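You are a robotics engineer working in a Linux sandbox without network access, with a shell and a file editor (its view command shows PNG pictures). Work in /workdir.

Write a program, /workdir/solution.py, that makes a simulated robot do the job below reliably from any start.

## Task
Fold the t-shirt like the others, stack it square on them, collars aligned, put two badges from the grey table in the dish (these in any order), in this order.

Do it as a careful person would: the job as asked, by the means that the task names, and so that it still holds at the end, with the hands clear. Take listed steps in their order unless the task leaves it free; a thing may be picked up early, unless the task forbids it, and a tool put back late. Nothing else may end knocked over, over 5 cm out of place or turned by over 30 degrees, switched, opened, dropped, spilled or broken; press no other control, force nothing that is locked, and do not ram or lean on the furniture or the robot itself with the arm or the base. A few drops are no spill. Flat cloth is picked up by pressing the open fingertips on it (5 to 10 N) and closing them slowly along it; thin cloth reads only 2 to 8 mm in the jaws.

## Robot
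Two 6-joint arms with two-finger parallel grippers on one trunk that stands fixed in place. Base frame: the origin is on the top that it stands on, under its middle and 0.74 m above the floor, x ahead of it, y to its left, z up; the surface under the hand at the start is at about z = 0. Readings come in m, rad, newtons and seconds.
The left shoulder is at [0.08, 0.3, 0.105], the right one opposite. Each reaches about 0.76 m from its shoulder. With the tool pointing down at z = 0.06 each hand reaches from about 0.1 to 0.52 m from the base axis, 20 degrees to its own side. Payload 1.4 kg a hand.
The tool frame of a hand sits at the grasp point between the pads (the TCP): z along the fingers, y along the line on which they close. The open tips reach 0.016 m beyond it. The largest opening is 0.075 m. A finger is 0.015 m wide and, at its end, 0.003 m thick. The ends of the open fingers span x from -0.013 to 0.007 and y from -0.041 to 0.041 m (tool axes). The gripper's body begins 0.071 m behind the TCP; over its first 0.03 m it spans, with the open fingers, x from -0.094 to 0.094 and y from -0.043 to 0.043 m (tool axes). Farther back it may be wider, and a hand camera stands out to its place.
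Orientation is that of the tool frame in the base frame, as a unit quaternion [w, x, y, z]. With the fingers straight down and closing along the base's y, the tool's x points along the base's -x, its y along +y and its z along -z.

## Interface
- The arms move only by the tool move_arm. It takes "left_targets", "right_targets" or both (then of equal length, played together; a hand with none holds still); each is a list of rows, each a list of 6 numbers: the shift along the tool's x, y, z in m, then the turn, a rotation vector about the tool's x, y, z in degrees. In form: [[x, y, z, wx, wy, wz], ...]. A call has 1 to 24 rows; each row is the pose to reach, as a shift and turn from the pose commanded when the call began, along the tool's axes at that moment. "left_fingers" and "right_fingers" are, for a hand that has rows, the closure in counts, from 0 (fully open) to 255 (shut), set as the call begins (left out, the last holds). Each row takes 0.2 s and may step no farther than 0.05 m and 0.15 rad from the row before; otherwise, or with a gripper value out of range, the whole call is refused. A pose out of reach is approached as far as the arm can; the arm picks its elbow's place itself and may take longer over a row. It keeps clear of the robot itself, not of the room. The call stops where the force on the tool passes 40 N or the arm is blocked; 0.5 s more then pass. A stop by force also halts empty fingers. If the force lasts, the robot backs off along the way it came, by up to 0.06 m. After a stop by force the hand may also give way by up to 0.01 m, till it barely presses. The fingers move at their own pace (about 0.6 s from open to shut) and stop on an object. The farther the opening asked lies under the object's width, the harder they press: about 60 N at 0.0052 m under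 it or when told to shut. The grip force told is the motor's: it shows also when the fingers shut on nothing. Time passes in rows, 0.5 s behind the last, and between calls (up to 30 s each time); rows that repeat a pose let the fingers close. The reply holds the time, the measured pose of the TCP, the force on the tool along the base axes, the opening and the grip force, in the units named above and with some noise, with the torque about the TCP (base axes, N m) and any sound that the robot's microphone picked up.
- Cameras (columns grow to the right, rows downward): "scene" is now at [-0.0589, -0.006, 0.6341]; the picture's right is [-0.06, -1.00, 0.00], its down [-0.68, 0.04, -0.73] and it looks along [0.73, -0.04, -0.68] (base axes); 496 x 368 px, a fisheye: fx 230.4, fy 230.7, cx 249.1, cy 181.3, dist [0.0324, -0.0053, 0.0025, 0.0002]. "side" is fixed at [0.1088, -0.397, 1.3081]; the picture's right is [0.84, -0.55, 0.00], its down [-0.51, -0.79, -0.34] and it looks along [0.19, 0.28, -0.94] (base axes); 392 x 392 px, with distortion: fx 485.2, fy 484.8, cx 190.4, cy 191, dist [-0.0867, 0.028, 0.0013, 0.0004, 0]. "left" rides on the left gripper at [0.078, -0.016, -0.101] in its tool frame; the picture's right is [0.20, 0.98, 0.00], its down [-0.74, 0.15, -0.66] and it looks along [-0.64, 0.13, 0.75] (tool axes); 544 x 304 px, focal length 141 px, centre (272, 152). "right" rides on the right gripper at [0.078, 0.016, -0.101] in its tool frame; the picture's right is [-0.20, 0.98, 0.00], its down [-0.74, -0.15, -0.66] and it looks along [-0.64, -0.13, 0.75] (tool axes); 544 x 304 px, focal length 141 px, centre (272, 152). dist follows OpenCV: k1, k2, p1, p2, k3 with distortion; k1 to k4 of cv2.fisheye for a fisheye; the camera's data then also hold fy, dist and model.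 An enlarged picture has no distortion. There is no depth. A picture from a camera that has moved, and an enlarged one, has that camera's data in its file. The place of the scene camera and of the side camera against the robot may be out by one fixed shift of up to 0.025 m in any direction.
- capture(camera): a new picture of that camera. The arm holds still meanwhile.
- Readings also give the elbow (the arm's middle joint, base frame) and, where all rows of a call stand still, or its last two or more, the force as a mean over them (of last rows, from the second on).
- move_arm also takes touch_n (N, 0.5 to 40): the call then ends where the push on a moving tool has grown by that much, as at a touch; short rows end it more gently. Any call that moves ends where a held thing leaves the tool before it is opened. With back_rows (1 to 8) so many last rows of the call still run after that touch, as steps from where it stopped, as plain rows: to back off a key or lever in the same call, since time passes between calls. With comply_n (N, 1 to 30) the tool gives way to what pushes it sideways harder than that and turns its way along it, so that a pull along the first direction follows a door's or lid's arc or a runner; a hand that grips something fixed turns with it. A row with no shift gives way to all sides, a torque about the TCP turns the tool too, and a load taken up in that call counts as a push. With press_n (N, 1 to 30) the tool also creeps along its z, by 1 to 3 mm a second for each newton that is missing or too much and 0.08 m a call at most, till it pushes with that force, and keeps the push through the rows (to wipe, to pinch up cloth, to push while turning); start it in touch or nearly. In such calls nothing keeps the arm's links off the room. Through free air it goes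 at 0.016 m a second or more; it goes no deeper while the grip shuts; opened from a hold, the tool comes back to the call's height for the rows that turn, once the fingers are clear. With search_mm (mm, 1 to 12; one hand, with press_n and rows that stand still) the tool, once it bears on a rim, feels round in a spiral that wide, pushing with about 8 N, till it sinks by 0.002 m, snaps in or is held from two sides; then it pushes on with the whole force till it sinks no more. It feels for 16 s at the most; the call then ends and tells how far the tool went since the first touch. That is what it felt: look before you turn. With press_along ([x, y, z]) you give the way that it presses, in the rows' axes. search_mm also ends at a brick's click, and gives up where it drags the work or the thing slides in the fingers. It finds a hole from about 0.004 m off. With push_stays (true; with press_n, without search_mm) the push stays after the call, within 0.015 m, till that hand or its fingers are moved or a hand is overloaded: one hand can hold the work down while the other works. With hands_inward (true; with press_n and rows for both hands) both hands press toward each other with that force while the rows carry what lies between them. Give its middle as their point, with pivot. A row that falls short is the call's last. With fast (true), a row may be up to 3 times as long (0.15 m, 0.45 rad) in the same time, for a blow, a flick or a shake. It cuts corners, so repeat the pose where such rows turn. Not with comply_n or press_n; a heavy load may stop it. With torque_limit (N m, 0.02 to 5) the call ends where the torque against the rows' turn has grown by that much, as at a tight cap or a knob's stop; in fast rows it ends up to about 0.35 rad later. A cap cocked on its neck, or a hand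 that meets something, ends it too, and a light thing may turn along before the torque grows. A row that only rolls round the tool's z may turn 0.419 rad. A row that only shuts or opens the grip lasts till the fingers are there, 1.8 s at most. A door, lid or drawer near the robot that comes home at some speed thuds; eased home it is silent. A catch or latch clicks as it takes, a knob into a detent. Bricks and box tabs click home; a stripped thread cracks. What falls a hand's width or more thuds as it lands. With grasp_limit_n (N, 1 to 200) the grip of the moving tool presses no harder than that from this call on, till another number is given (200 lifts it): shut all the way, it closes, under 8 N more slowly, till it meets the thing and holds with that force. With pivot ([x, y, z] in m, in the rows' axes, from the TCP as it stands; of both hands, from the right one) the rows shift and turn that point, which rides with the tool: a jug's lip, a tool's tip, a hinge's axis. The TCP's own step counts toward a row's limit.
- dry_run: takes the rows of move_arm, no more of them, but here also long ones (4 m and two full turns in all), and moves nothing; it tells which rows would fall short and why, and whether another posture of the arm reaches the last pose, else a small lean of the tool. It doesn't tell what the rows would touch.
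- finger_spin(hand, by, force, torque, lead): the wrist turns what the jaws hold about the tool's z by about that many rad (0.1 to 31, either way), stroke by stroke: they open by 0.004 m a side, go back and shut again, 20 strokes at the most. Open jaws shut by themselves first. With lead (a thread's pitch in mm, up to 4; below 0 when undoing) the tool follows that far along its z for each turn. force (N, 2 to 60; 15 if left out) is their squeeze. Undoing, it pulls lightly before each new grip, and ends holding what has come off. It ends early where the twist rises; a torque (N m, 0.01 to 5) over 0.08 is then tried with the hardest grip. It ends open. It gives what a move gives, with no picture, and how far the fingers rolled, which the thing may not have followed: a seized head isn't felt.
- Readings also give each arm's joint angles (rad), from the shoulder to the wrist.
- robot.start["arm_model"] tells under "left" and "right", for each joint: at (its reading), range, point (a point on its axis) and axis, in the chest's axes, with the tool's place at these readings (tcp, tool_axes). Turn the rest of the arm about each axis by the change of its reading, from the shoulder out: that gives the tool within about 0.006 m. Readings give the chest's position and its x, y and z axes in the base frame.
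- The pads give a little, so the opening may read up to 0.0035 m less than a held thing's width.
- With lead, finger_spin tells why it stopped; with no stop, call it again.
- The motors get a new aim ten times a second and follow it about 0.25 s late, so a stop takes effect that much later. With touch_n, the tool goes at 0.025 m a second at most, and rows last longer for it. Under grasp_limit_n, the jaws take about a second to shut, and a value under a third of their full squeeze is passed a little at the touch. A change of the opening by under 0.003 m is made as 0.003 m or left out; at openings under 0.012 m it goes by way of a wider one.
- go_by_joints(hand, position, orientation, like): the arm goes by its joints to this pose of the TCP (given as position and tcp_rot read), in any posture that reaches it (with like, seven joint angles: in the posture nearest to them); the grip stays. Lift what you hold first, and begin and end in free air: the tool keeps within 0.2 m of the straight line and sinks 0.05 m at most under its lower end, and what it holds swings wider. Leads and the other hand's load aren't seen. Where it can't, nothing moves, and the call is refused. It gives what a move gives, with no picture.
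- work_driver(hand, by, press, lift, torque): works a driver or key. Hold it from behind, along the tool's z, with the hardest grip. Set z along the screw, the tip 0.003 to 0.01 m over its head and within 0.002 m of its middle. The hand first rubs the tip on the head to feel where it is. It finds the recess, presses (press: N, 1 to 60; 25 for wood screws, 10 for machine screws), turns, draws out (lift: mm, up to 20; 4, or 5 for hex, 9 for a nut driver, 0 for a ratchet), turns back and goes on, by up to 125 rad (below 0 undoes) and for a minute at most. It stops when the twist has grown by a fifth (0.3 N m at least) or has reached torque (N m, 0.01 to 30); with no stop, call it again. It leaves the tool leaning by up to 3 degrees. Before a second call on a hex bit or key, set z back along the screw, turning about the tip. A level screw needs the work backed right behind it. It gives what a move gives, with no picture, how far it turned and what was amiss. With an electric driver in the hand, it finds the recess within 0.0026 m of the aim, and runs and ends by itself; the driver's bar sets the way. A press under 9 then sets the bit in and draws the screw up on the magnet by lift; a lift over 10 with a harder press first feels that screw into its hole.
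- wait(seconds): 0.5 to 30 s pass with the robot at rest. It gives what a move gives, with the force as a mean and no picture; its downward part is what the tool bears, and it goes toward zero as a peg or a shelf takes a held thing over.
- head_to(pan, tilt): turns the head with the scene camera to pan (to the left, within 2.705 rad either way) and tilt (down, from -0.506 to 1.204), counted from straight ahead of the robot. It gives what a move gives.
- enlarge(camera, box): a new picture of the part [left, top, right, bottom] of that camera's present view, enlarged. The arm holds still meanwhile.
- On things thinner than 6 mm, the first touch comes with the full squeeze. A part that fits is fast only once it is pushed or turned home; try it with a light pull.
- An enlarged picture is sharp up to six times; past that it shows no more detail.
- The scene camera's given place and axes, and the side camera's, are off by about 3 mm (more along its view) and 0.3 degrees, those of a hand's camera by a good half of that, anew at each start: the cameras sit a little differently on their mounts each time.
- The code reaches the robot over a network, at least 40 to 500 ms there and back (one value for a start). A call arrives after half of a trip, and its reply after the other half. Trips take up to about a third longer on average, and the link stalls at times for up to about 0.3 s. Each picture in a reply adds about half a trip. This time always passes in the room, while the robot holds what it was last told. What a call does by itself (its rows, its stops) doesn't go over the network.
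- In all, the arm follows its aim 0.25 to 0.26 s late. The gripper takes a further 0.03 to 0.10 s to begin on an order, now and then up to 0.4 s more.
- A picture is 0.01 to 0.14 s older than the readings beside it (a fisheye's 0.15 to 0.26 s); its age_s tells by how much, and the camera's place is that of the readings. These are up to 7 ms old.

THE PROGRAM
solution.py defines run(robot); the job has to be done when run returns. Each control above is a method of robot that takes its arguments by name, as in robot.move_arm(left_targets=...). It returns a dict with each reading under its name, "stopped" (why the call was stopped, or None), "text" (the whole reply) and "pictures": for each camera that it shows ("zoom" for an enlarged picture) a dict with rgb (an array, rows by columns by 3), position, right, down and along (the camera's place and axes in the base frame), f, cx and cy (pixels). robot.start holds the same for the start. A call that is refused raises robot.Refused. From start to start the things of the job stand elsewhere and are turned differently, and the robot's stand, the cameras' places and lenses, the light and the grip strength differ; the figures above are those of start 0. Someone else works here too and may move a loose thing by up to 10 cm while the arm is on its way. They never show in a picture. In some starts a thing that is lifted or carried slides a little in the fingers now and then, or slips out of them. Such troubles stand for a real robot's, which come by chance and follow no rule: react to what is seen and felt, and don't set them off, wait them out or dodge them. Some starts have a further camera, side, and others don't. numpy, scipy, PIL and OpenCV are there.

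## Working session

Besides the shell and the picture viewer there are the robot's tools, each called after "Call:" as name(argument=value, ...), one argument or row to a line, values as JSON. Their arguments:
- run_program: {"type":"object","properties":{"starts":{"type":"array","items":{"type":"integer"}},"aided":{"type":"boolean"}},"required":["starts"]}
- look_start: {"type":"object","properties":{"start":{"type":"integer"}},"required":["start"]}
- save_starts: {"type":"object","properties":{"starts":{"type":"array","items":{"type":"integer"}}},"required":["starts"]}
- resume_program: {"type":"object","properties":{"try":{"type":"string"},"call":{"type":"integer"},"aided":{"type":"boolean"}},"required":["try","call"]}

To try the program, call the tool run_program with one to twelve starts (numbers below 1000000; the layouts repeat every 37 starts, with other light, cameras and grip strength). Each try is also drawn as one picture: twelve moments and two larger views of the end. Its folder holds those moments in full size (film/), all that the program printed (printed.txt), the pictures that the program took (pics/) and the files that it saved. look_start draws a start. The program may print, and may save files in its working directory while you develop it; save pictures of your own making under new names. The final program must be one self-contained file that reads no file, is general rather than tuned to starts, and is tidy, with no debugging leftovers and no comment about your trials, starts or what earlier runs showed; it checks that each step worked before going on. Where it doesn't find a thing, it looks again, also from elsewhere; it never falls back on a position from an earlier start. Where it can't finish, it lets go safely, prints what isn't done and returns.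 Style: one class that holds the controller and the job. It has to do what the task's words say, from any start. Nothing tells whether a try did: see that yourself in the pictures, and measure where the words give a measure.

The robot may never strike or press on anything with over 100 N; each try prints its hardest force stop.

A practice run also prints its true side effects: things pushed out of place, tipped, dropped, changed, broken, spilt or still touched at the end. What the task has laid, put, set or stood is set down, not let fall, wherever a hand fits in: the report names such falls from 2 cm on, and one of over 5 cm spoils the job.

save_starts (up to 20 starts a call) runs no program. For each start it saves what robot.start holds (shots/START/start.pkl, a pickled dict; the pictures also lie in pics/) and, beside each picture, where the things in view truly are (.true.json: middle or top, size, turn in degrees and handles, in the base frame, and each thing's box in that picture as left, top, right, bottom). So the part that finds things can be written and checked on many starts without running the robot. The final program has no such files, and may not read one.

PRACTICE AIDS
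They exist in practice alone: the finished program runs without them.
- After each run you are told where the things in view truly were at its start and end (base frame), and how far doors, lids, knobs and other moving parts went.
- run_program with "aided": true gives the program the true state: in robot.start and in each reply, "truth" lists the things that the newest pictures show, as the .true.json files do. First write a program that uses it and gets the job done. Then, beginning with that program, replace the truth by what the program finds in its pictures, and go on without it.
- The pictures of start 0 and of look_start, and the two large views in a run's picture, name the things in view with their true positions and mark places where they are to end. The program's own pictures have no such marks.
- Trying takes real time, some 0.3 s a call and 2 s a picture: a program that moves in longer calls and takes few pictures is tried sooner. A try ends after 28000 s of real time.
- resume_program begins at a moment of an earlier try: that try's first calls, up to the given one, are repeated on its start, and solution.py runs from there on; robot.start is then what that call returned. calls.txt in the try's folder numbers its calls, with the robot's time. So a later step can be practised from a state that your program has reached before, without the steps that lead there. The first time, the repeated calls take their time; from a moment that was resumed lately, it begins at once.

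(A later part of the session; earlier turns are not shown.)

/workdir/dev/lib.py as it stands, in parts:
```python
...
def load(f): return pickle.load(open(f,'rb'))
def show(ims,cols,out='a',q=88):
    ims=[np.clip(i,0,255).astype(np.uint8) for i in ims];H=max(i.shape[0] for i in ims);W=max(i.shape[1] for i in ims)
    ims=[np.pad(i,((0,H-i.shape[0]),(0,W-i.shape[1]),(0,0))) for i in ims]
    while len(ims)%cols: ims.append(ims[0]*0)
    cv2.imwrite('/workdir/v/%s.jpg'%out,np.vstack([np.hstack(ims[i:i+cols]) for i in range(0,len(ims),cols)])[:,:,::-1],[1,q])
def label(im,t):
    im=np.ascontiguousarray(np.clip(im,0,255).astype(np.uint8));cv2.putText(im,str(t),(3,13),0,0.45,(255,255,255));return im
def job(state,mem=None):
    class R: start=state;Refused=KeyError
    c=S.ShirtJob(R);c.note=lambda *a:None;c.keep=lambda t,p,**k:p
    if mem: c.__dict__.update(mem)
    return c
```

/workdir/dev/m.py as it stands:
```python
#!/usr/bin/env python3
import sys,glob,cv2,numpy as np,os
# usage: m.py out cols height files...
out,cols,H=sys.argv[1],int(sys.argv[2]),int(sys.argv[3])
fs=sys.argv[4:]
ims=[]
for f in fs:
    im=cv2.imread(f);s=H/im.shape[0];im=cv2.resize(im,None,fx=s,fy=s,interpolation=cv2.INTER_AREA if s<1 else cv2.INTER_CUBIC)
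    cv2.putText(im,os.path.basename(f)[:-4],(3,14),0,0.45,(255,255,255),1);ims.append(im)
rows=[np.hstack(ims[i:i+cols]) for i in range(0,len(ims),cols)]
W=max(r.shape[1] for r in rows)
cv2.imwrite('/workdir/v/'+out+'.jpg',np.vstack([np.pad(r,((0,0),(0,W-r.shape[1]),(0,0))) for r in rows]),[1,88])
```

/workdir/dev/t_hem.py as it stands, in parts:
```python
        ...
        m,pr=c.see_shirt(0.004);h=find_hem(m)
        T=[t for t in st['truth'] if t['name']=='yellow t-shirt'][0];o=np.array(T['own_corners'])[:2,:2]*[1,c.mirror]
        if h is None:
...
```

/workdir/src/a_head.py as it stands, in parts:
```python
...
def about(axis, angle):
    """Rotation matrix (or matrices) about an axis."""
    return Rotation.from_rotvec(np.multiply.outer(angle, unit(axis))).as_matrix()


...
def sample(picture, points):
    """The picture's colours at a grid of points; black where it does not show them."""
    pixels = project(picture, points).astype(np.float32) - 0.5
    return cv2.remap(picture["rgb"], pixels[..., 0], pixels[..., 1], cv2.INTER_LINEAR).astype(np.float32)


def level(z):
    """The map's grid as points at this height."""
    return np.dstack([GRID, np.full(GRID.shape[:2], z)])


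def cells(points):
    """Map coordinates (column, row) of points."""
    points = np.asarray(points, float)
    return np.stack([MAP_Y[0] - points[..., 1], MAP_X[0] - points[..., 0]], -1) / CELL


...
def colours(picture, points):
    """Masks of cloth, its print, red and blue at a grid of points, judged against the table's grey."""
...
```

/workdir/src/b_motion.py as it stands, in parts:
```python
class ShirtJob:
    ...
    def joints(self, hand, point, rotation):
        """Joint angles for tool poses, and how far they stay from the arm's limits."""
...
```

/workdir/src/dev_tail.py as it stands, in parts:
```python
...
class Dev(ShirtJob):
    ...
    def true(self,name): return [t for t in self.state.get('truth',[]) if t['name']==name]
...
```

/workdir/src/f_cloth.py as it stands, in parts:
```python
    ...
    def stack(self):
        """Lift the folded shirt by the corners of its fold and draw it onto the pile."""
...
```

View /workdir/v/a.jpg

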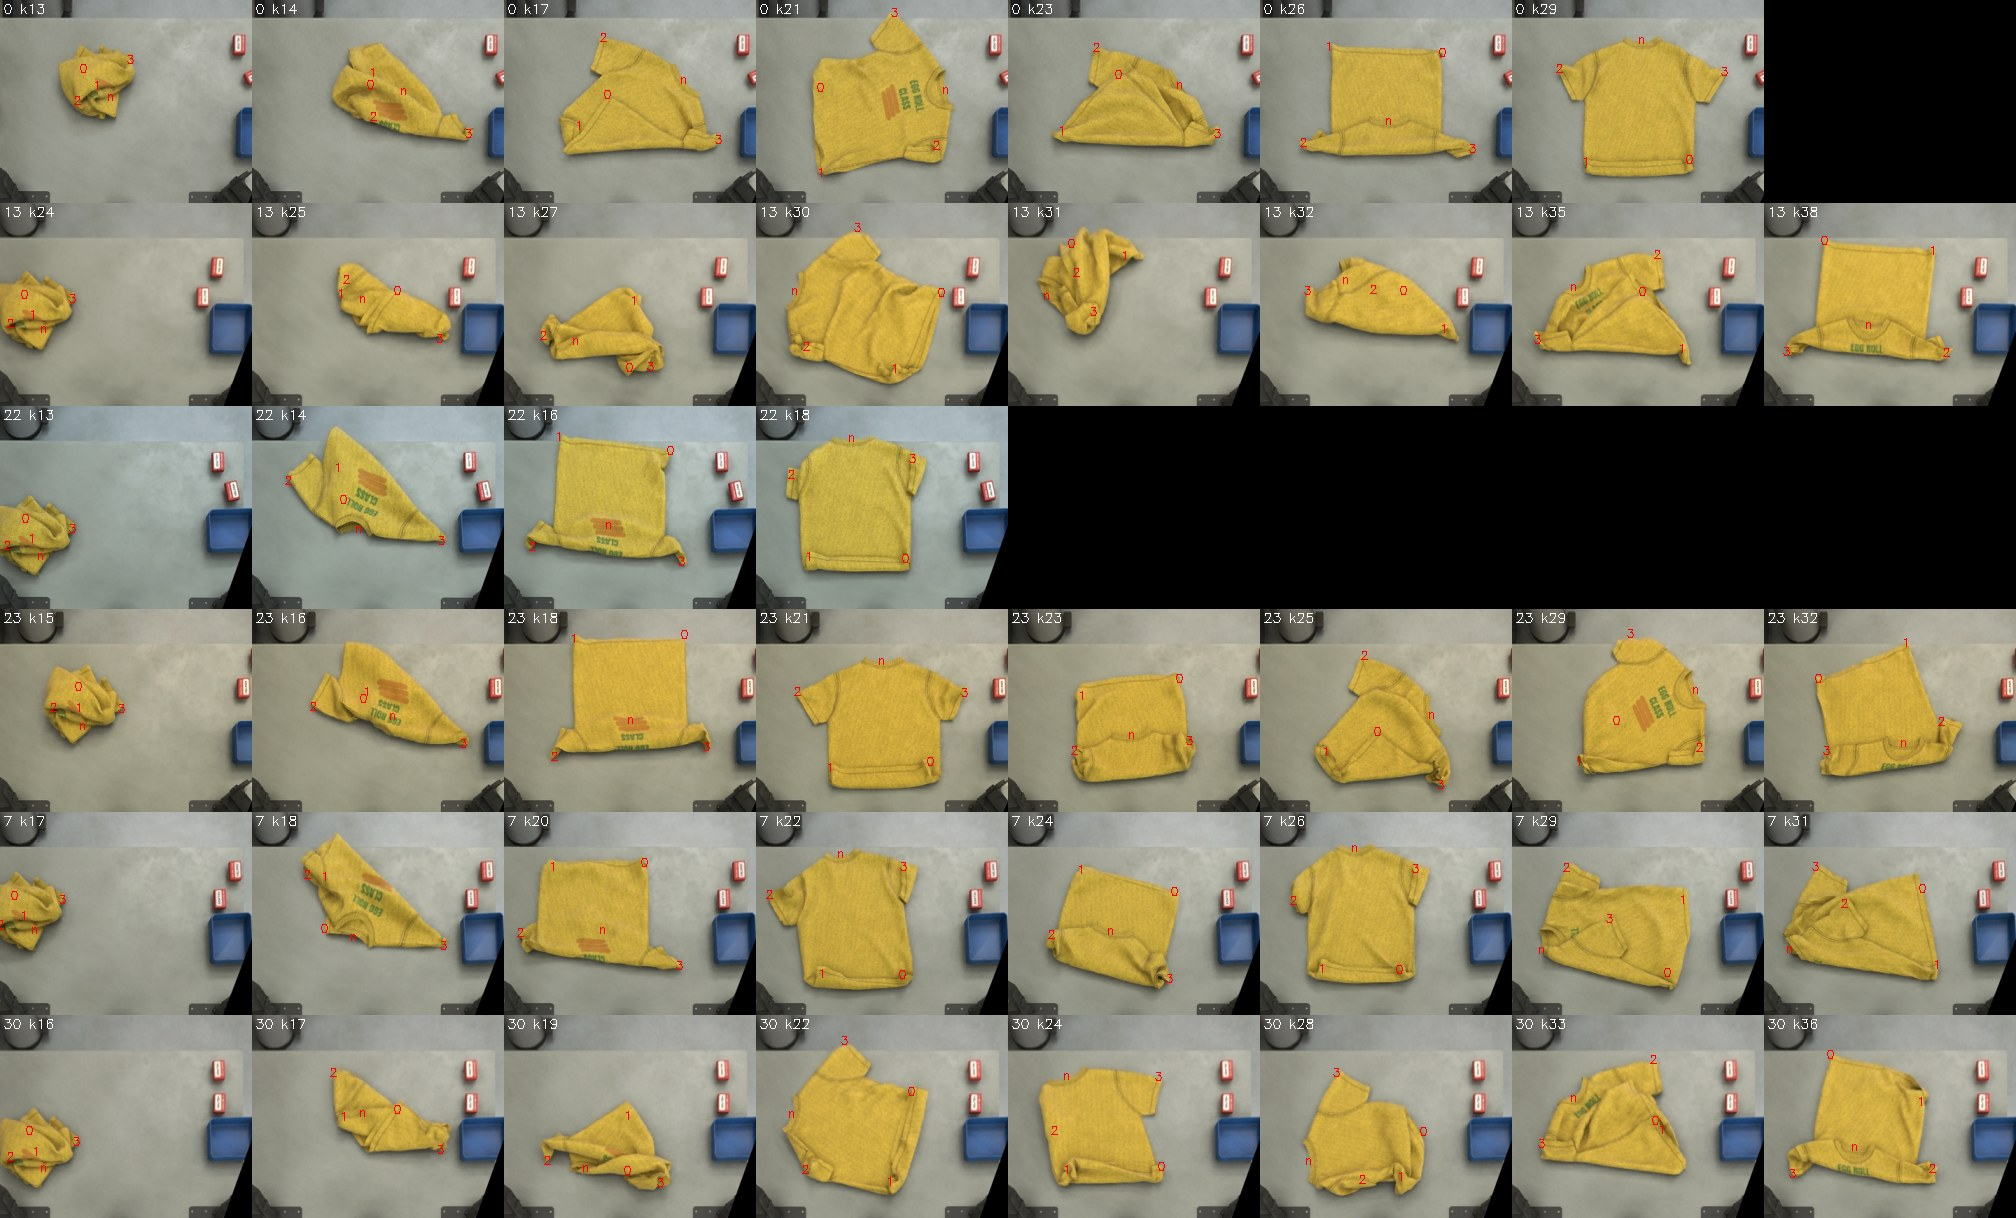

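View /workdir/v/b.jpg

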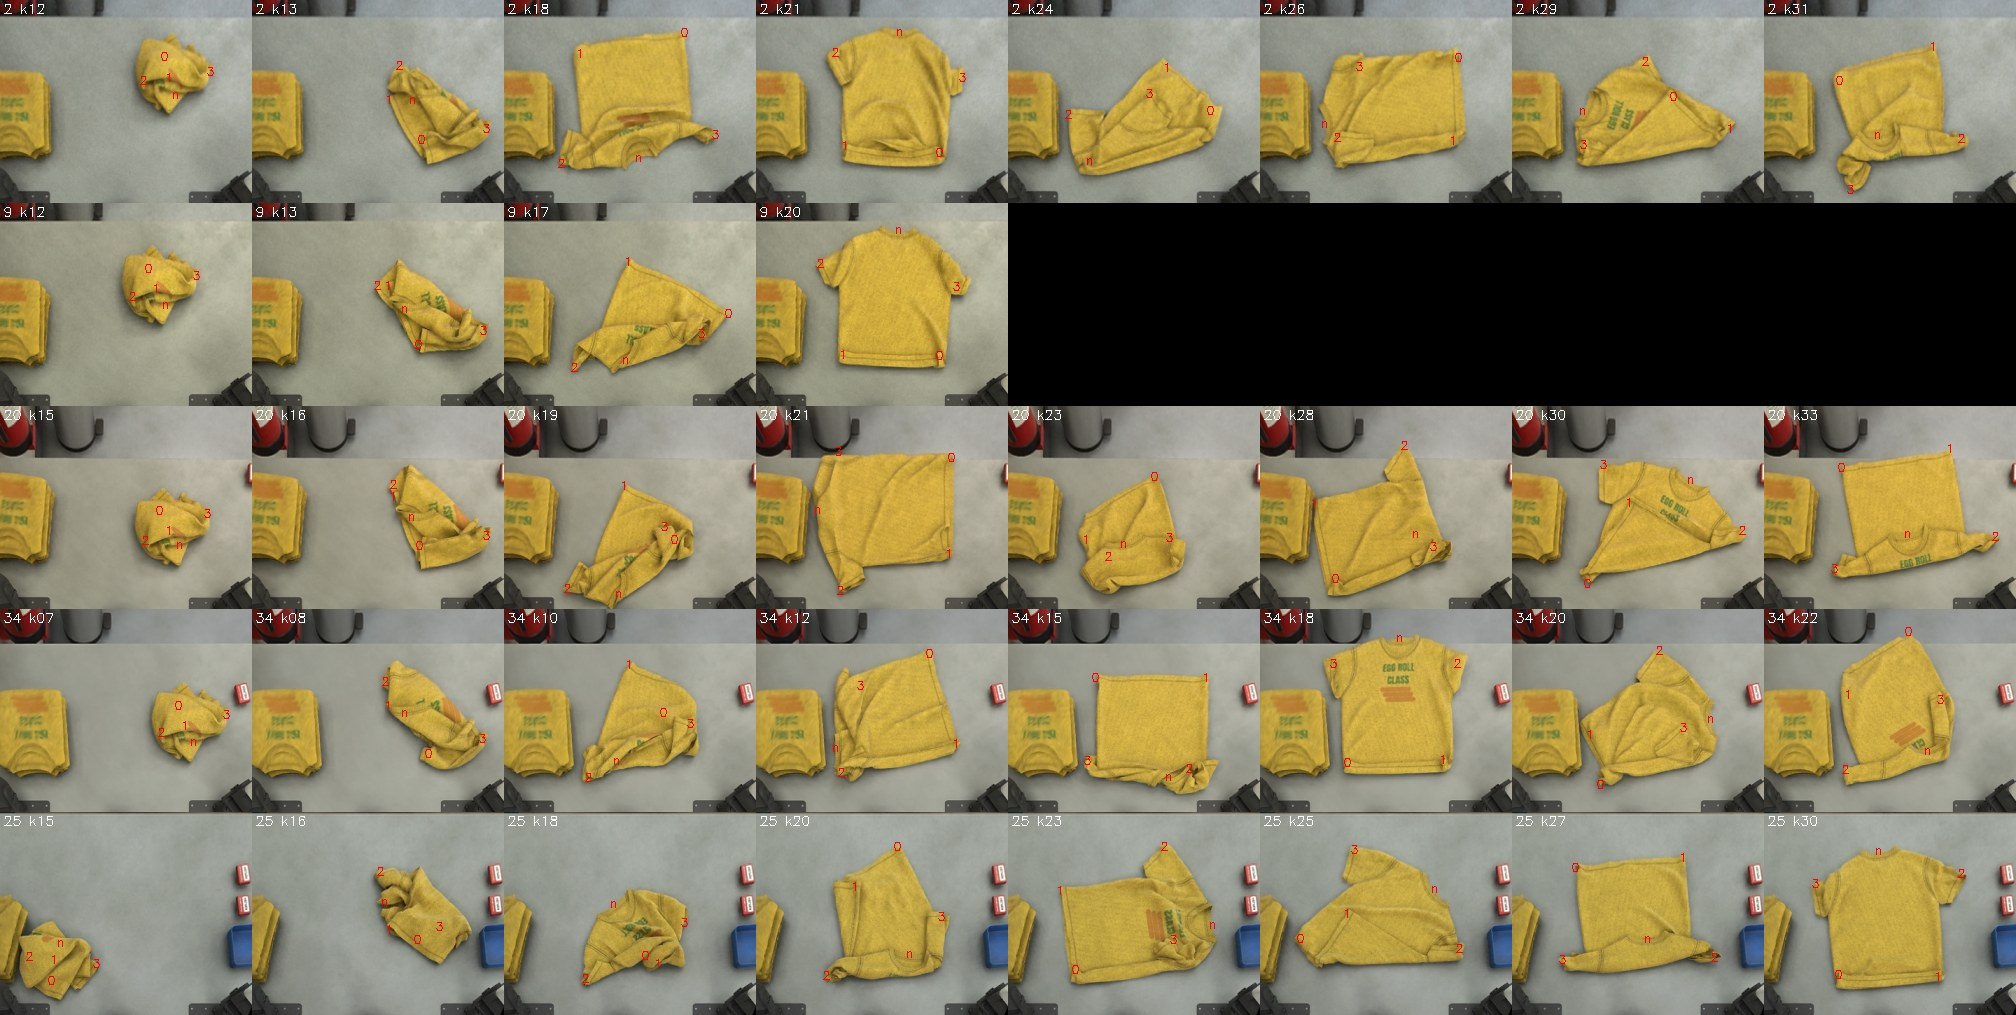

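```bash
cd /workdir/dev; cat lib.py | head -40; cat > pick.py <<'E'
#!/usr/bin/env python3
# pick.py out cols run start:k ... : large top views
from lib import *
out,N,run=sys.argv[1],int(sys.argv[2]),sys.argv[3];Z=float(os.environ.get('Z',1.6));ims=[]
for a in sys.argv[4:]:
    s,k=a.split(':');f=glob.glob('/workdir/runs/%s_start%s/k%02d_*.pkl'%(run,s,int(k)))[0]
    pic,st,mem,_=load(f)
    g=np.stack(np.meshgrid(np.arange(0.62,0.08,-0.002/Z),np.arange(mem['middle']+0.3,mem['middle']-0.3,-0.002/Z),indexing='ij'),-1)
    im=S.sample(pic,np.dstack([g,np.full(g.shape[:2],0.004)]));im=np.ascontiguousarray(np.clip(im*(150/max(np.median(im),40)),0,255).astype(np.uint8))
    px=lambda p:(int((mem['middle']+0.3-p[1])/0.002*Z),int((0.62-p[0])/0.002*Z))
    T=[t for t in st.get('truth',[]) if t['name']=='yellow t-shirt']
    if T:
        for k_,p in enumerate(T[0]['own_corners']+[T[0]['neck']]):
            q=px(np.array(p)*[1,mem['mirror'],1]);cv2.circle(im,q,3,(255,0,0),-1);cv2.putText(im,'0123n'[k_]+' %d'%(p[2]*1000),(q[0]+3,q[1]-3),0,0.4,(255,0,0),1)
    for x in np.arange(0.1,0.62,0.1): cv2.putText(im,'-%.1f'%x,(0,px([x,0])[1]+4),0,0.35,(0,0,0),1)
    ims.append(label(im,a))
show(ims,N,out)
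E
python3 pick.py a 4 041 0:29 22:18 23:21 7:22 7:26 2:21 9:20 25:30 34:18 30:24 20:21 13:38; grep -E "fit|ready|sag|laid" ../runs/041_start{23,7,2}/log.txt | cut -c1-220 | sed 's/.*start//' | head -70
```

```text
import sys,pickle,glob,os,numpy as np,cv2,importlib.util
sp=importlib.util.spec_from_file_location('sol','/workdir/solution.py');S=importlib.util.module_from_spec(sp);sp.loader.exec_module(S)
def load(f): return pickle.load(open(f,'rb'))
def show(ims,cols,out='a',q=88):
    ims=[np.clip(i,0,255).astype(np.uint8) for i in ims];H=max(i.shape[0] for i in ims);W=max(i.shape[1] for i in ims)
    ims=[np.pad(i,((0,H-i.shape[0]),(0,W-i.shape[1]),(0,0))) for i in ims]
    while len(ims)%cols: ims.append(ims[0]*0)
    cv2.imwrite('/workdir/v/%s.jpg'%out,np.vstack([np.hstack(ims[i:i+cols]) for i in range(0,len(ims),cols)])[:,:,::-1],[1,q])
def label(im,t):
    im=np.ascontiguousarray(np.clip(im,0,255).astype(np.uint8));cv2.putText(im,str(t),(3,13),0,0.45,(255,255,255));return im
def job(state,mem=None):
    class R: start=state;Refused=KeyError
    c=S.ShirtJob(R);c.note=lambda *a:None;c.keep=lambda t,p,**k:p
    if mem: c.__dict__.update(mem)
    return c
23/log.txt:[   84|  111| 71] fit [0.653, 0.265, -3.027] 0.206 0.031 0.001 None None
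23/log.txt:[  108|  281| 81] fit [0.223, -0.205, 0.559] 0.219 0.065 0.006 None None
23/log.txt:[  123|  392| 89] sag 0.429 0.0 0.429
23/log.txt:[  128|  433| 91] laid l p[0.225, 0.19, 0.041] f[3.0, -0.4, 1.0] gap0.0042 r p[0.25, -0.226, 0.039] f[2.7, 1.0, 1.8] gap0.0027
23/log.txt:[  137|  479| 96] fit [0.551, -0.016, -3.125] 0.581 0.106 0.004 [0.553, -0.014, 3.109] 0.308
23/log.txt:[  153|  578|104] sag 0.265 0.019 0.277
23/log.txt:[  154|  586|106] sag 0.277 0.0 0.277
23/log.txt:[  159|  620|108] laid l p[0.161, 0.116, 0.043] f[1.1, -3.9, 1.2] gap0.0038 r p[0.161, -0.152, 0.042] f[2.8, 1.9, 2.3] gap0.0034
23/log.txt:[  164|  635|113] fit [0.078, -0.028, 0.021] 0.684 0.124 0.0 None None
23/log.txt:[  179|  730|121] sag 0.277 0.004 0.279
23/log.txt:[  184|  764|123] laid l p[0.165, 0.117, 0.043] f[2.3, -3.2, 1.0] gap0.0038 r p[0.195, -0.153, 0.041] f[2.3, 1.9, 0.4] gap0.0034
23/log.txt:[  189|  783|128] fit [0.442, 0.007, -3.025] 0.374 0.089 0.0 [0.172, -0.02, 0.105] 0.306
23/log.txt:[  206|  883|136] sag 0.267 0.016 0.278
23/log.txt:[  211|  924|138] laid l p[0.162, 0.113, 0.039] f[1.8, -2.7, 1.8] gap0.0038 r p[0.195, -0.155, 0.041] f[1.1, 2.2, 2.8] gap0.0042
23/log.txt:[  216|  949|143] fit [0.099, 0.105, -0.769] 0.31 0.088 0.0 None None
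23/log.txt:[  232| 1055|151] sag 0.297 0.049 0.329
23/log.txt:[  233| 1064|153] sag 0.329 0.031 0.349
23/log.txt:[  234| 1077|155] sag 0.349 0.025 0.365
23/log.txt:[  239| 1128|157] laid l p[0.186, 0.148, 0.042] f[2.7, -2.8, 1.5] gap0.0038 r p[0.224, -0.187, 0.04] f[1.3, 1.7, 1.4] gap0.0038
23/log.txt:[  244| 1150|162] fit [0.247, 0.195, -1.163] 0.329 0.104 0.005 [0.188, -0.045, 0.113] 0.32
23/log.txt:[  261| 1234|170] sag 0.318 0.04 0.344
23/log.txt:[  262| 1239|172] sag 0.344 0.013 0.352
23/log.txt:[  267| 1272|174] laid l p[0.186, 0.152, 0.044] f[1.9, -2.2, 1.0] gap0.0038 r p[0.223, -0.181, 0.043] f[2.5, 3.0, 1.7] gap0.0034
23/log.txt:[  272| 1292|179] fit [0.482, 0.081, -2.773] 0.426 0.101 0.0 [0.49, 0.061, 3.498] 0.275
23/log.txt:[  289| 1367|187] sag 0.235 0.025 0.252
23/log.txt:[  290| 1372|189] sag 0.252 0.0 0.252
23/log.txt:[  295| 1399|191] laid l p[0.161, 0.104, 0.039] f[-0.5, -1.0, 1.8] gap0.0034 r p[0.16, -0.143, 0.042] f[0.5, 3.8, 1.4] gap0.0034
23/log.txt:[  297| 1409|193] failed the shirt could not be laid flat
7/log.txt:[  148|  201| 96] fit [0.562, 0.52, -2.644] 0.219 0.031 0.001 None None
7/log.txt:[  185|  422|110] fit [0.658, -0.12, 2.681] 0.297 0.064 0.004 None None
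7/log.txt:[  204|  550|118] sag 0.436 0.0 0.436
7/log.txt:[  210|  600|120] laid l p[0.251, 0.263, 0.042] f[-0.9, -2.0, -0.4] gap0.0034 r p[0.21, -0.154, 0.042] f[2.1, 2.8, 1.4] gap0.0038
7/log.txt:[  221|  653|125] fit [0.499, 0.09, -3.134] 0.452 0.094 0.003 [0.496, 0.086, 3.213] 0.281
7/log.txt:[  239|  749|133] sag 0.238 0.007 0.243
7/log.txt:[  245|  782|135] laid l p[0.165, 0.17, 0.041] f[2.0, -1.2, 0.7] gap0.0034 r p[0.169, -0.074, 0.041] f[2.6, 3.0, 1.6] gap0.0034
7/log.txt:[  251|  806|140] fit [0.109, 0.031, 0.144] 0.458 0.123 0.0 None None
7/log.txt:[  270|  929|148] sag 0.283 0.0 0.283
7/log.txt:[  276|  972|150] laid l p[0.232, 0.192, 0.037] f[2.2, 0.1, 0.6] gap0.0036 r p[0.16, -0.08, 0.039] f[2.5, 2.0, 1.1] gap0.0046
7/log.txt:[  282|  996|155] fit [0.451, -0.002, 2.89] 0.465 0.09 0.0 [0.446, -0.003, 2.902] 0.286
7/log.txt:[  300| 1093|163] sag 0.244 0.0 0.244
7/log.txt:[  306| 1131|165] laid l p[0.179, 0.17, 0.04] f[2.3, -0.9, 0.7] gap0.0034 r p[0.174, -0.072, 0.04] f[3.0, 3.3, 0.5] gap0.0042
7/log.txt:[  312| 1152|170] fit [0.153, 0.059, 0.015] 0.323 0.118 0.0 None None
7/log.txt:[  330| 1237|178] sag 0.349 0.034 0.371
7/log.txt:[  332| 1245|180] sag 0.371 0.001 0.372
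7/log.txt:[  339| 1280|182] laid l p[0.249, 0.233, 0.038] f[1.3, -0.3, 2.0] gap0.0030 r p[0.152, -0.122, 0.042] f[1.4, 1.2, 1.3] gap0.0025
7/log.txt:[  345| 1300|187] fit [0.281, -0.164, 1.671] 0.471 0.106 0.0 None None
7/log.txt:[  364| 1388|195] sag 0.383 0.025 0.399
7/log.txt:[  370| 1417|197] laid l p[0.251, 0.245, 0.043] f[1.3, -1.6, 0.6] gap0.0032 r p[0.175, -0.134, 0.043] f[2.4, 2.4, 2.1] gap0.0025
7/log.txt:[  376| 1436|202] fit [0.305, -0.138, 1.734] 0.394 0.1 0.0 [0.313, -0.124, 1.746] 0.299
7/log.txt:[  393| 1486|213] sag 0.255 0.019 0.267
7/log.txt:[  394| 1493|215] sag 0.267 0.0 0.267
7/log.txt:[  401| 1519|217] laid l p[0.18, 0.182, 0.044] f[1.9, 0.5, 0.2] gap0.0030 r p[0.177, -0.076, 0.045] f[1.8, 3.0, 0.8] gap0.0032
7/log.txt:[  404| 1529|219] failed the shirt could not be laid flat
2/log.txt:[   55|   83| 39] fit [0.196, 0.052, -0.292] 0.168 0.031 0.001 None None
2/log.txt:[   78|  257| 49] fit [0.375, -0.221, 2.495] 0.271 0.046 0.0 None None
2/log.txt:[  101|  462| 61] sag 0.286 0.067 0.33
2/log.txt:[  103|  474| 63] sag 0.33 0.052 0.364
2/log.txt:[  104|  486| 65] sag 0.364 0.034 0.386
2/log.txt:[  106|  495| 67] sag 0.386 0.007 0.391
2/log.txt:[  112|  540| 69] laid l p[0.168, 0.144, 0.039] f[2.1, -1.4, 1.0] gap0.0036 r p[0.241, -0.234, 0.041] f[3.1, 0.3, 0.8] gap0.0024
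2/log.txt:[  117|  559| 74] fit [0.531, -0.014, -3.035] 0.587 0.115 0.003 [0.525, -0.019, 3.267] 0.304
2/log.txt:[  135|  633| 82] sag 0.261 0.028 0.279
2/log.txt:[  136|  641| 84] sag 0.279 0.004 0.282
2/log.txt:[  142|  673| 86] laid l p[0.186, 0.085, 0.04] f[2.4, -4.6, 0.7] gap0.0024 r p[0.188, -0.187, 0.042] f[2.4, 1.6, 1.1] gap0.0032
2/log.txt:[  148|  692| 91] fit [0.167, -0.061, -0.042] 0.342 0.116 0.0 [0.184, -0.056, 0.0] 0.288
2/log.txt:[  167|  785| 99] sag 0.328 0.031 0.348
2/log.txt:[  168|  793|101] sag 0.348 0.016 0.358
2/log.txt:[  174|  829|103] laid l p[0.165, 0.122, 0.043] f[2.3, -3.6, 1.5] gap0.0028 r p[0.243, -0.211, 0.041] f[2.8, 1.4, 2.2] gap0.0032
2/log.txt:[  180|  856|108] fit [0.368, -0.215, 2.382] 0.452 0.084 0.0 None None
2/log.txt:[  197|  943|116] sag 0.337 0.028 0.355
```

View /workdir/v/a.jpg

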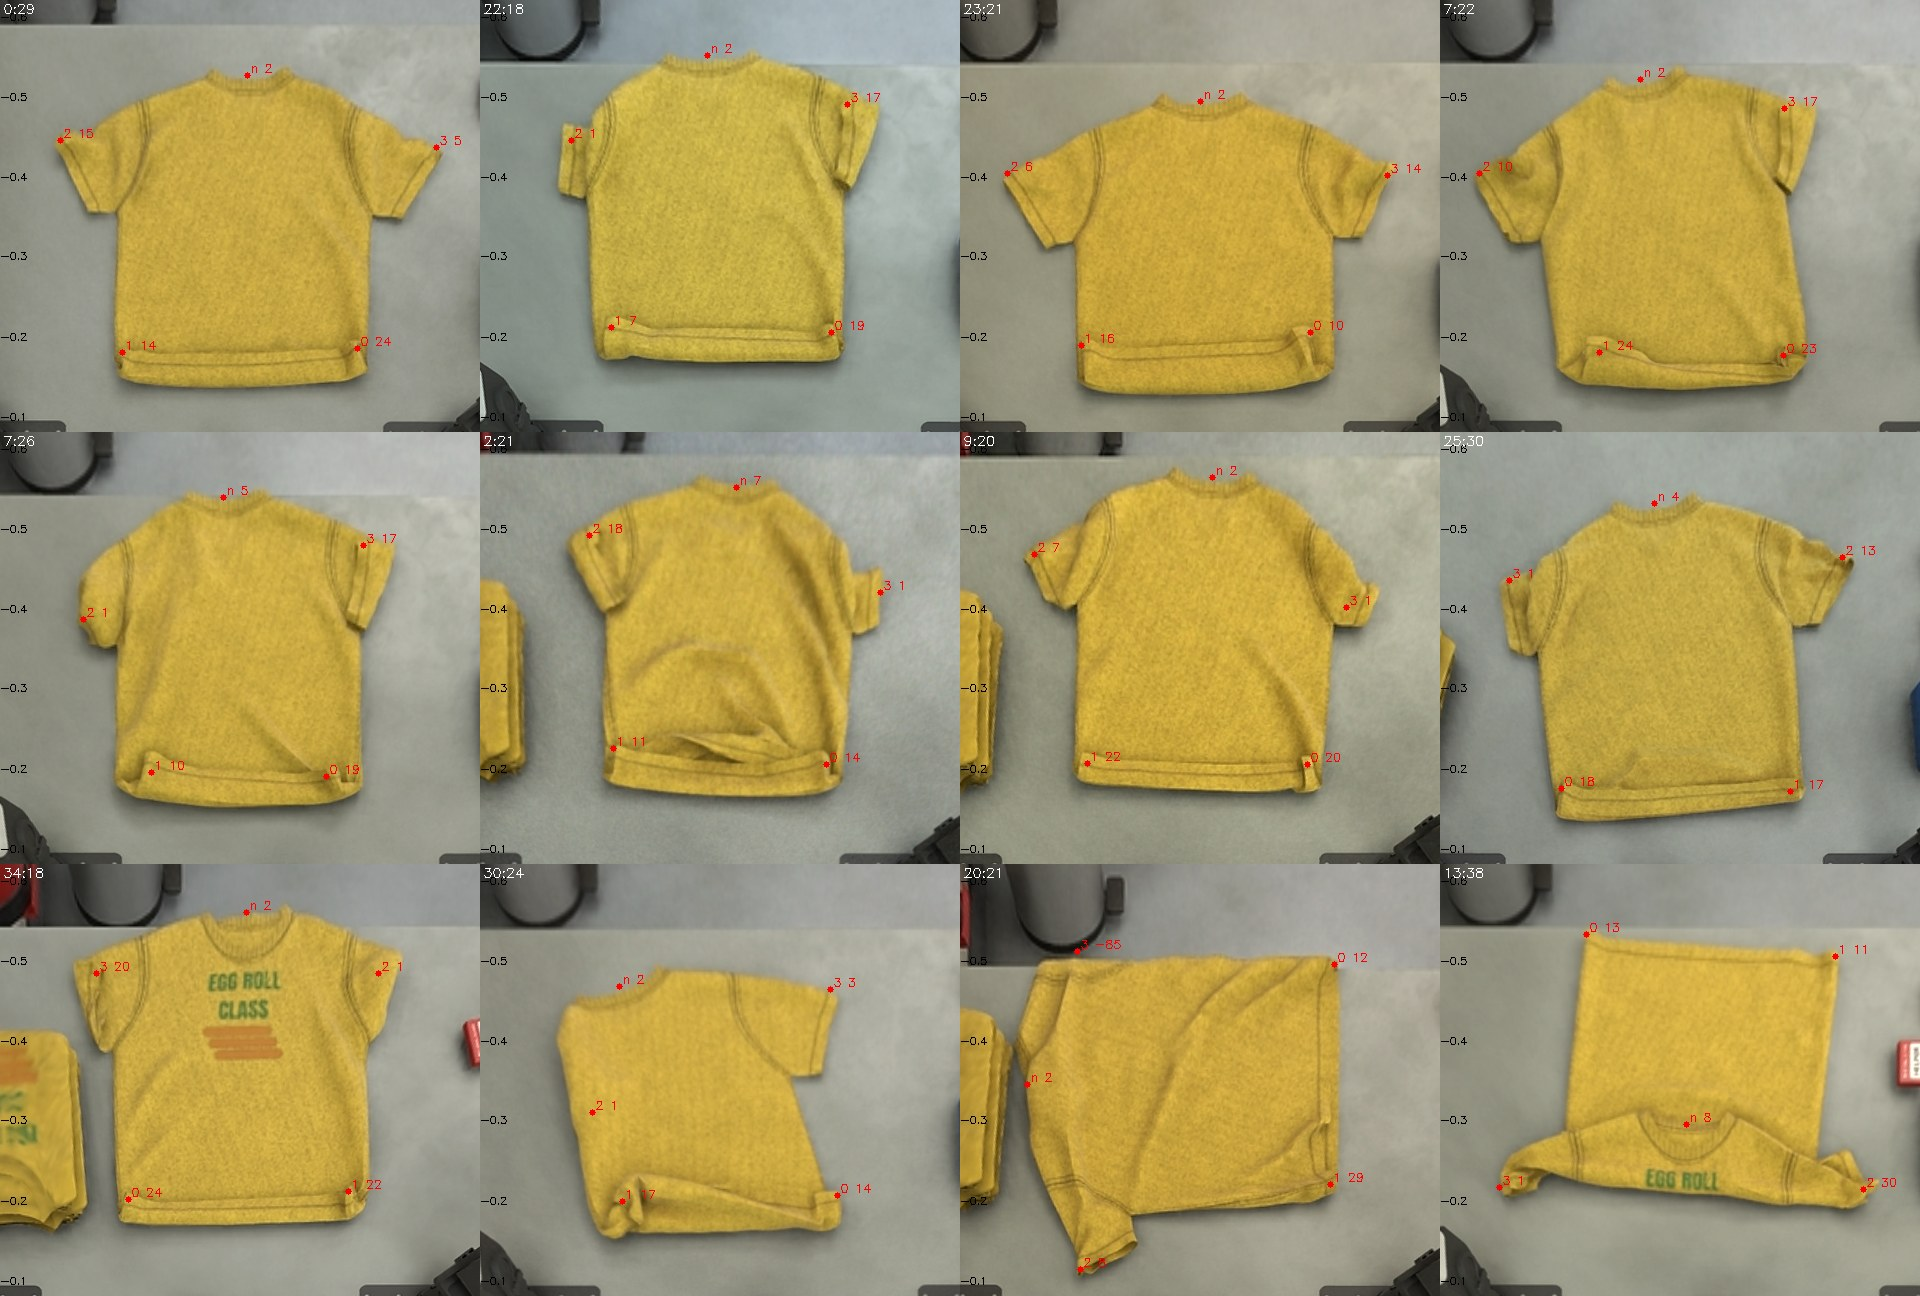

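```bash
cd /workdir; cut -c1-260 runs/041_start21/log.txt | tail -22; ls runs/041_start21/*.jpg | tail -8; python3 - <<'E'
import json,glob
f=sorted(glob.glob('/workdir/shots/0/**/*.true.json',recursive=True))[0]
T=json.load(open(f))
for t in (T if isinstance(T,list) else T['things']): print(t)
E
python3 dev/m.py a 3 600 $(ls runs/041_start21/k*.jpg | tail -6)
```

```text
[   11|   15| 12] survey [-0.004, -0.006, -0.017] 0.652 0.358 -0.836 [0.167, -0.56, 3.483] 0.975
[   21|   24| 17] pile seen [0.167, 0.56, 2.804] 1.0 []
[   30|   33| 21] pile seen [0.167, 0.56, 2.802] 1.0 []
[   33|   36| 23] things [0.436, -0.164, 1.414] [[0.113, -0.069, 0.682], [0.281, -0.27, 0.713]] 0.0 [('d', 0.434, -0.166, 0.015, -1.76), ('b', 0.112, -0.069, 0.008, -2.44), ('b', 0.278, -0.271, 0.008, -2.3)]
[   43|   47| 30] took r p[0.113, -0.07, 0.021] f[-0.3, 0.0, 2.7] gap0.0333
[   50|   61| 34] put r p[0.389, -0.278, 0.021] f[0.4, -0.1, 1.9] gap0.0330
[   54|   67| 38] things [0.436, -0.164, 1.415] [[0.385, -0.278, -0.001], [0.281, -0.27, 0.721]] 0.0 [('d', 0.434, -0.166, 0.015, -1.76), ('b', 0.383, -0.279, 0.008, -3.11), ('b', 0.278, -0.271, 0.008, -2.3)]
[   64|   80| 45] took r p[0.282, -0.272, 0.021] f[-0.9, 0.1, 0.0] gap0.0333
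[   70|   91| 49] put r p[0.466, -0.325, 0.023] f[5.4, -0.6, 6.7] gap0.0333
[   75|   96| 53] things [0.436, -0.164, 1.412] [[0.386, -0.278, 3.237]] 0.0 [('b', 0.383, -0.279, 0.008, -3.11), ('b', 0.461, -0.326, 0.008, -3.12)]
[   77|   99| 55] things [0.436, -0.164, 1.41] [[0.386, -0.278, 0.015]] 0.0 [('d', 0.434, -0.166, 0.015, -1.76), ('b', 0.383, -0.279, 0.008, -3.11), ('b', 0.461, -0.326, 0.008, -3.12)]
[   81|  103| 57] things [0.436, -0.164, 1.41] [[0.386, -0.278, 0.022]] 0.0 [('d', 0.434, -0.166, 0.015, -1.76), ('b', 0.383, -0.279, 0.008, -3.11), ('b', 0.461, -0.326, 0.008, -3.12)]
[   85|  109| 59] things [0.436, -0.164, 1.41] [[0.387, -0.278, 3.232]] 0.0 [('b', 0.383, -0.279, 0.008, -3.11), ('b', 0.461, -0.326, 0.008, -3.12)]
[   85|  109| 59] failed the dish and the two badges were not all found
runs/041_start21/k08_things.jpg
runs/041_start21/k09_carried.jpg
runs/041_start21/k10_things.jpg
runs/041_start21/k11_carried.jpg
runs/041_start21/k12_things.jpg
runs/041_start21/k13_things.jpg
runs/041_start21/k14_things.jpg
runs/041_start21/k15_things.jpg
{'name': 'yellow t-shirt', 'centre': [0.4, 0.068, 0.022], 'corners': [[0.304, 0.012, 0.01], [0.481, -0.033, 0.005], [0.503, 0.11, 0.015], [0.374, 0.159, 0.016]], 'top_z': 0.065, 'own_corners': [[0.444, 0.102, 0.003], [0.397, 0.061, 0.002], [0.353, 0.12, 0.001], [0.47, -0.034, 0.002]], 'lies_open': 0.22, 'neck': [0.363, 0.023, 0.002], 'box': [0, 0, 184, 129]}
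{'name': 'badge', 'centre': [0.407, -0.086, 0.008], 'size': [0.054, 0.034, 0.016], 'yaw': -54.0, 'tilt': 0, 'foot_top_z': [0.0, 0.016]}
{'name': 'badge dish', 'top': [0.437, -0.217, 0.004], 'size': [0.124, 0.104], 'yaw': -8.0}
{'name': 'badge', 'centre': [0.422, -0.382, 0.008], 'size': [0.054, 0.034, 0.016], 'yaw': -63.0, 'tilt': 0, 'foot_top_z': [0.0, 0.016]}
{'name': 'dish', 'centre': [0.437, -0.217, 0.015], 'size': [0.13, 0.11, 0.03], 'yaw': -8.0, 'tilt': 0, 'foot_top_z': [0.0, 0.03]}
{'name': 'folded yellow t-shirt', 'centre': [0.349, 0.475, 0.052], 'size': [0.189, 0.229, 0.021], 'yaw': 111.0, 'tilt': 0, 'foot_top_z': [0.042, 0.062], 'box': [338, 0, 544, 165]}
{'name': 'folded yellow t-shirt', 'centre': [0.345, 0.471, 0.031], 'size': [0.189, 0.229, 0.021], 'yaw': 112.0, 'tilt': 0, 'foot_top_z': [0.018, 0.043], 'box': [332, 0, 395, 157]}
{'name': 'folded yellow t-shirt', 'centre': [0.348, 0.476, 0.01], 'size': [0.189, 0.229, 0.021], 'yaw': 109.0, 'tilt': 0, 'foot_top_z': [-0.002, 0.022], 'box': [329, 74, 342, 149]}
```

View /workdir/v/a.jpg

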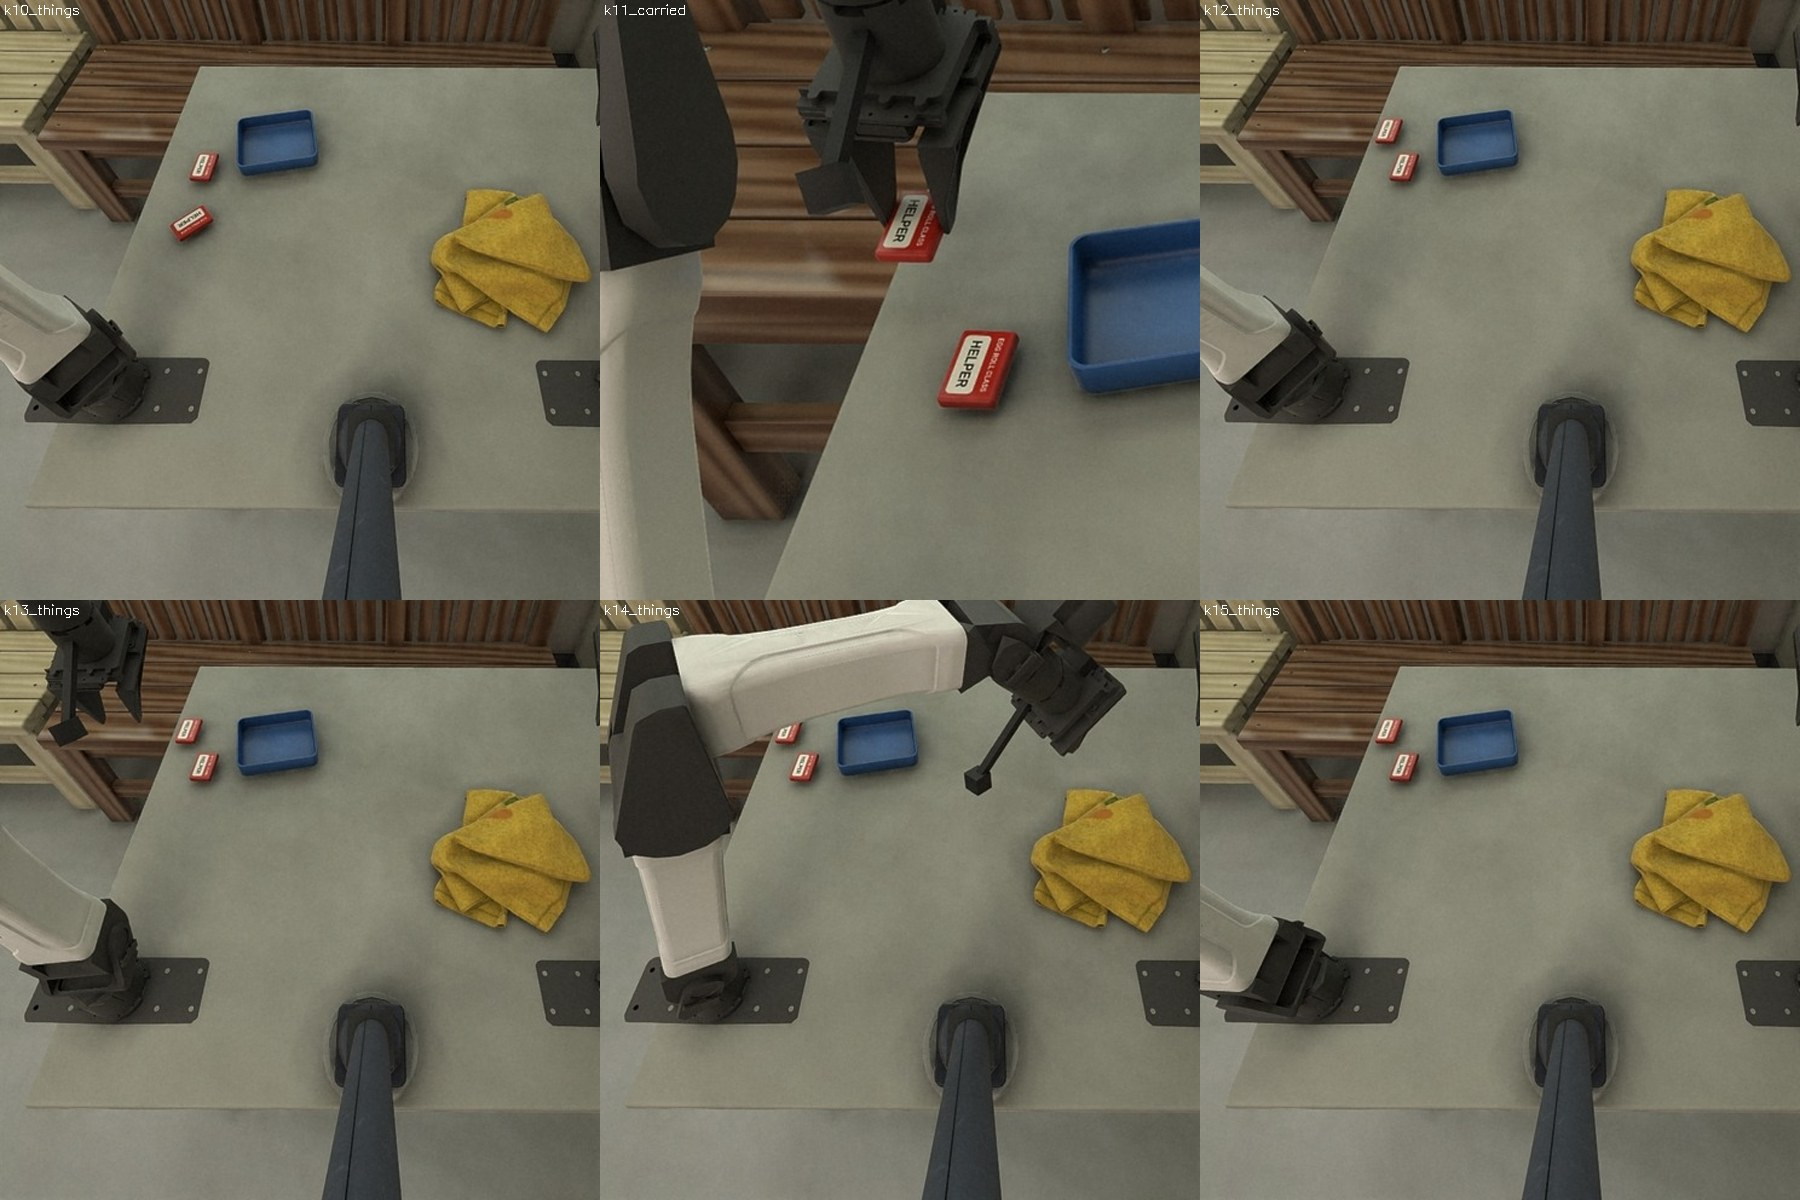

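```bash
cd /workdir/dev; cat > t_r2.py <<'E'
from lib import *
pic,st,mem,_=load('/workdir/runs/041_start21/k12_things.pkl');c=job(st,mem)
m=S.colours(pic,S.level(0));im=S.sample(pic,S.level(0));o=im.copy();o[m['red']]=(255,0,255);show([im[:250,400:700],o[:250,400:700]],2,'b')
rgb=im;plain=(rgb.min(-1)>0.7*rgb.max(-1))&(rgb.min(-1)>45);grey=np.median(rgb[plain],axis=0)
for p in([0.45,-0.32],[0.45,-0.39],[0.5,-0.42],[0.385,-0.265]):
    q=S.cells(p).astype(int);print(p,((rgb[q[1]-1:q[1]+2,q[0]-1:q[0]+2]+4)/(grey+4)).reshape(-1,3).mean(0).round(2))
print(c.table_right)
c.table_far=0.65;c.table_left=0.8
for y in(0.19,0.14,0.09):
  for x in(0.42,0.46,0.48,0.5,0.52,0.54,0.56):
    out=[]
    for yaw in np.arange(-1.6,-0.3,0.1):
        ok=[t for t in np.arange(0,0.95,0.06) if min(c.joints('left',np.array([x,y,0.024+l]),S.about(S.Z,yaw)@S.about(S.Y,-t)@S.DOWN)[1] for l in(0,0.05))>0.07]
        if ok: out.append((round(yaw,1),round(ok[0],2)))
    print(x,y,[(float(a),float(b)) for a,b in out[:5]])
E
python3 t_r2.py
```

```text
[0.45, -0.32] [1.22 0.65 0.67]
[0.45, -0.39] [0.85 0.7  0.64]
[0.5, -0.42] [0.69 0.54 0.45]
[0.385, -0.265] [0.49 0.29 0.28]
-0.35799999999999954
0.42 0.19 [(-1.6, 0.0), (-1.5, 0.0), (-1.4, 0.0), (-1.3, 0.0), (-1.2, 0.0)]
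0.46 0.19 [(-1.6, 0.0), (-1.5, 0.0), (-1.4, 0.0), (-1.3, 0.0), (-1.2, 0.0)]
0.48 0.19 [(-1.6, 0.0), (-1.5, 0.0), (-1.4, 0.0), (-1.3, 0.0), (-1.2, 0.0)]
0.5 0.19 [(-1.6, 0.0), (-1.5, 0.06), (-1.4, 0.06), (-1.3, 0.06), (-1.2, 0.06)]
0.52 0.19 [(-1.6, 0.24), (-1.5, 0.18), (-1.4, 0.18), (-1.3, 0.18), (-1.2, 0.18)]
0.54 0.19 [(-1.6, 0.66), (-1.5, 0.42), (-1.4, 0.36), (-1.3, 0.3), (-1.2, 0.3)]
0.56 0.19 [(-1.5, 0.72), (-1.4, 0.54), (-1.3, 0.48), (-1.2, 0.42), (-1.1, 0.42)]
0.42 0.14 [(-1.6, 0.0), (-1.5, 0.0), (-1.4, 0.0), (-1.3, 0.0), (-1.2, 0.0)]
0.46 0.14 [(-1.6, 0.0), (-1.5, 0.0), (-1.4, 0.0), (-1.3, 0.0), (-1.2, 0.0)]
0.48 0.14 [(-1.6, 0.0), (-1.5, 0.06), (-1.4, 0.06), (-1.3, 0.06), (-1.2, 0.06)]
0.5 0.14 [(-1.6, 0.18), (-1.5, 0.18), (-1.4, 0.18), (-1.3, 0.18), (-1.2, 0.18)]
0.52 0.14 [(-1.6, 0.36), (-1.5, 0.3), (-1.4, 0.24), (-1.3, 0.24), (-1.2, 0.24)]
0.54 0.14 [(-1.6, 0.6), (-1.5, 0.48), (-1.4, 0.42), (-1.3, 0.42), (-1.2, 0.36)]
0.56 0.14 [(-1.5, 0.72), (-1.4, 0.6), (-1.3, 0.54), (-1.2, 0.48), (-1.1, 0.48)]
0.42 0.09 [(-1.6, 0.0), (-1.5, 0.0), (-1.4, 0.0), (-1.3, 0.0), (-1.2, 0.0)]
0.46 0.09 [(-1.6, 0.06), (-1.5, 0.06), (-1.4, 0.06), (-1.3, 0.06), (-1.2, 0.12)]
0.48 0.09 [(-1.6, 0.18), (-1.5, 0.18), (-1.4, 0.18), (-1.3, 0.18), (-1.2, 0.18)]
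0.5 0.09 [(-1.6, 0.3), (-1.5, 0.3), (-1.4, 0.24), (-1.3, 0.24), (-1.2, 0.24)]
0.52 0.09 [(-1.6, 0.48), (-1.5, 0.42), (-1.4, 0.42), (-1.3, 0.36), (-1.2, 0.36)]
0.54 0.09 [(-1.6, 0.72), (-1.5, 0.6), (-1.4, 0.54), (-1.3, 0.48), (-1.2, 0.48)]
0.56 0.09 [(-1.5, 0.78), (-1.4, 0.66), (-1.3, 0.6), (-1.2, 0.54), (-1.1, 0.54)]
```

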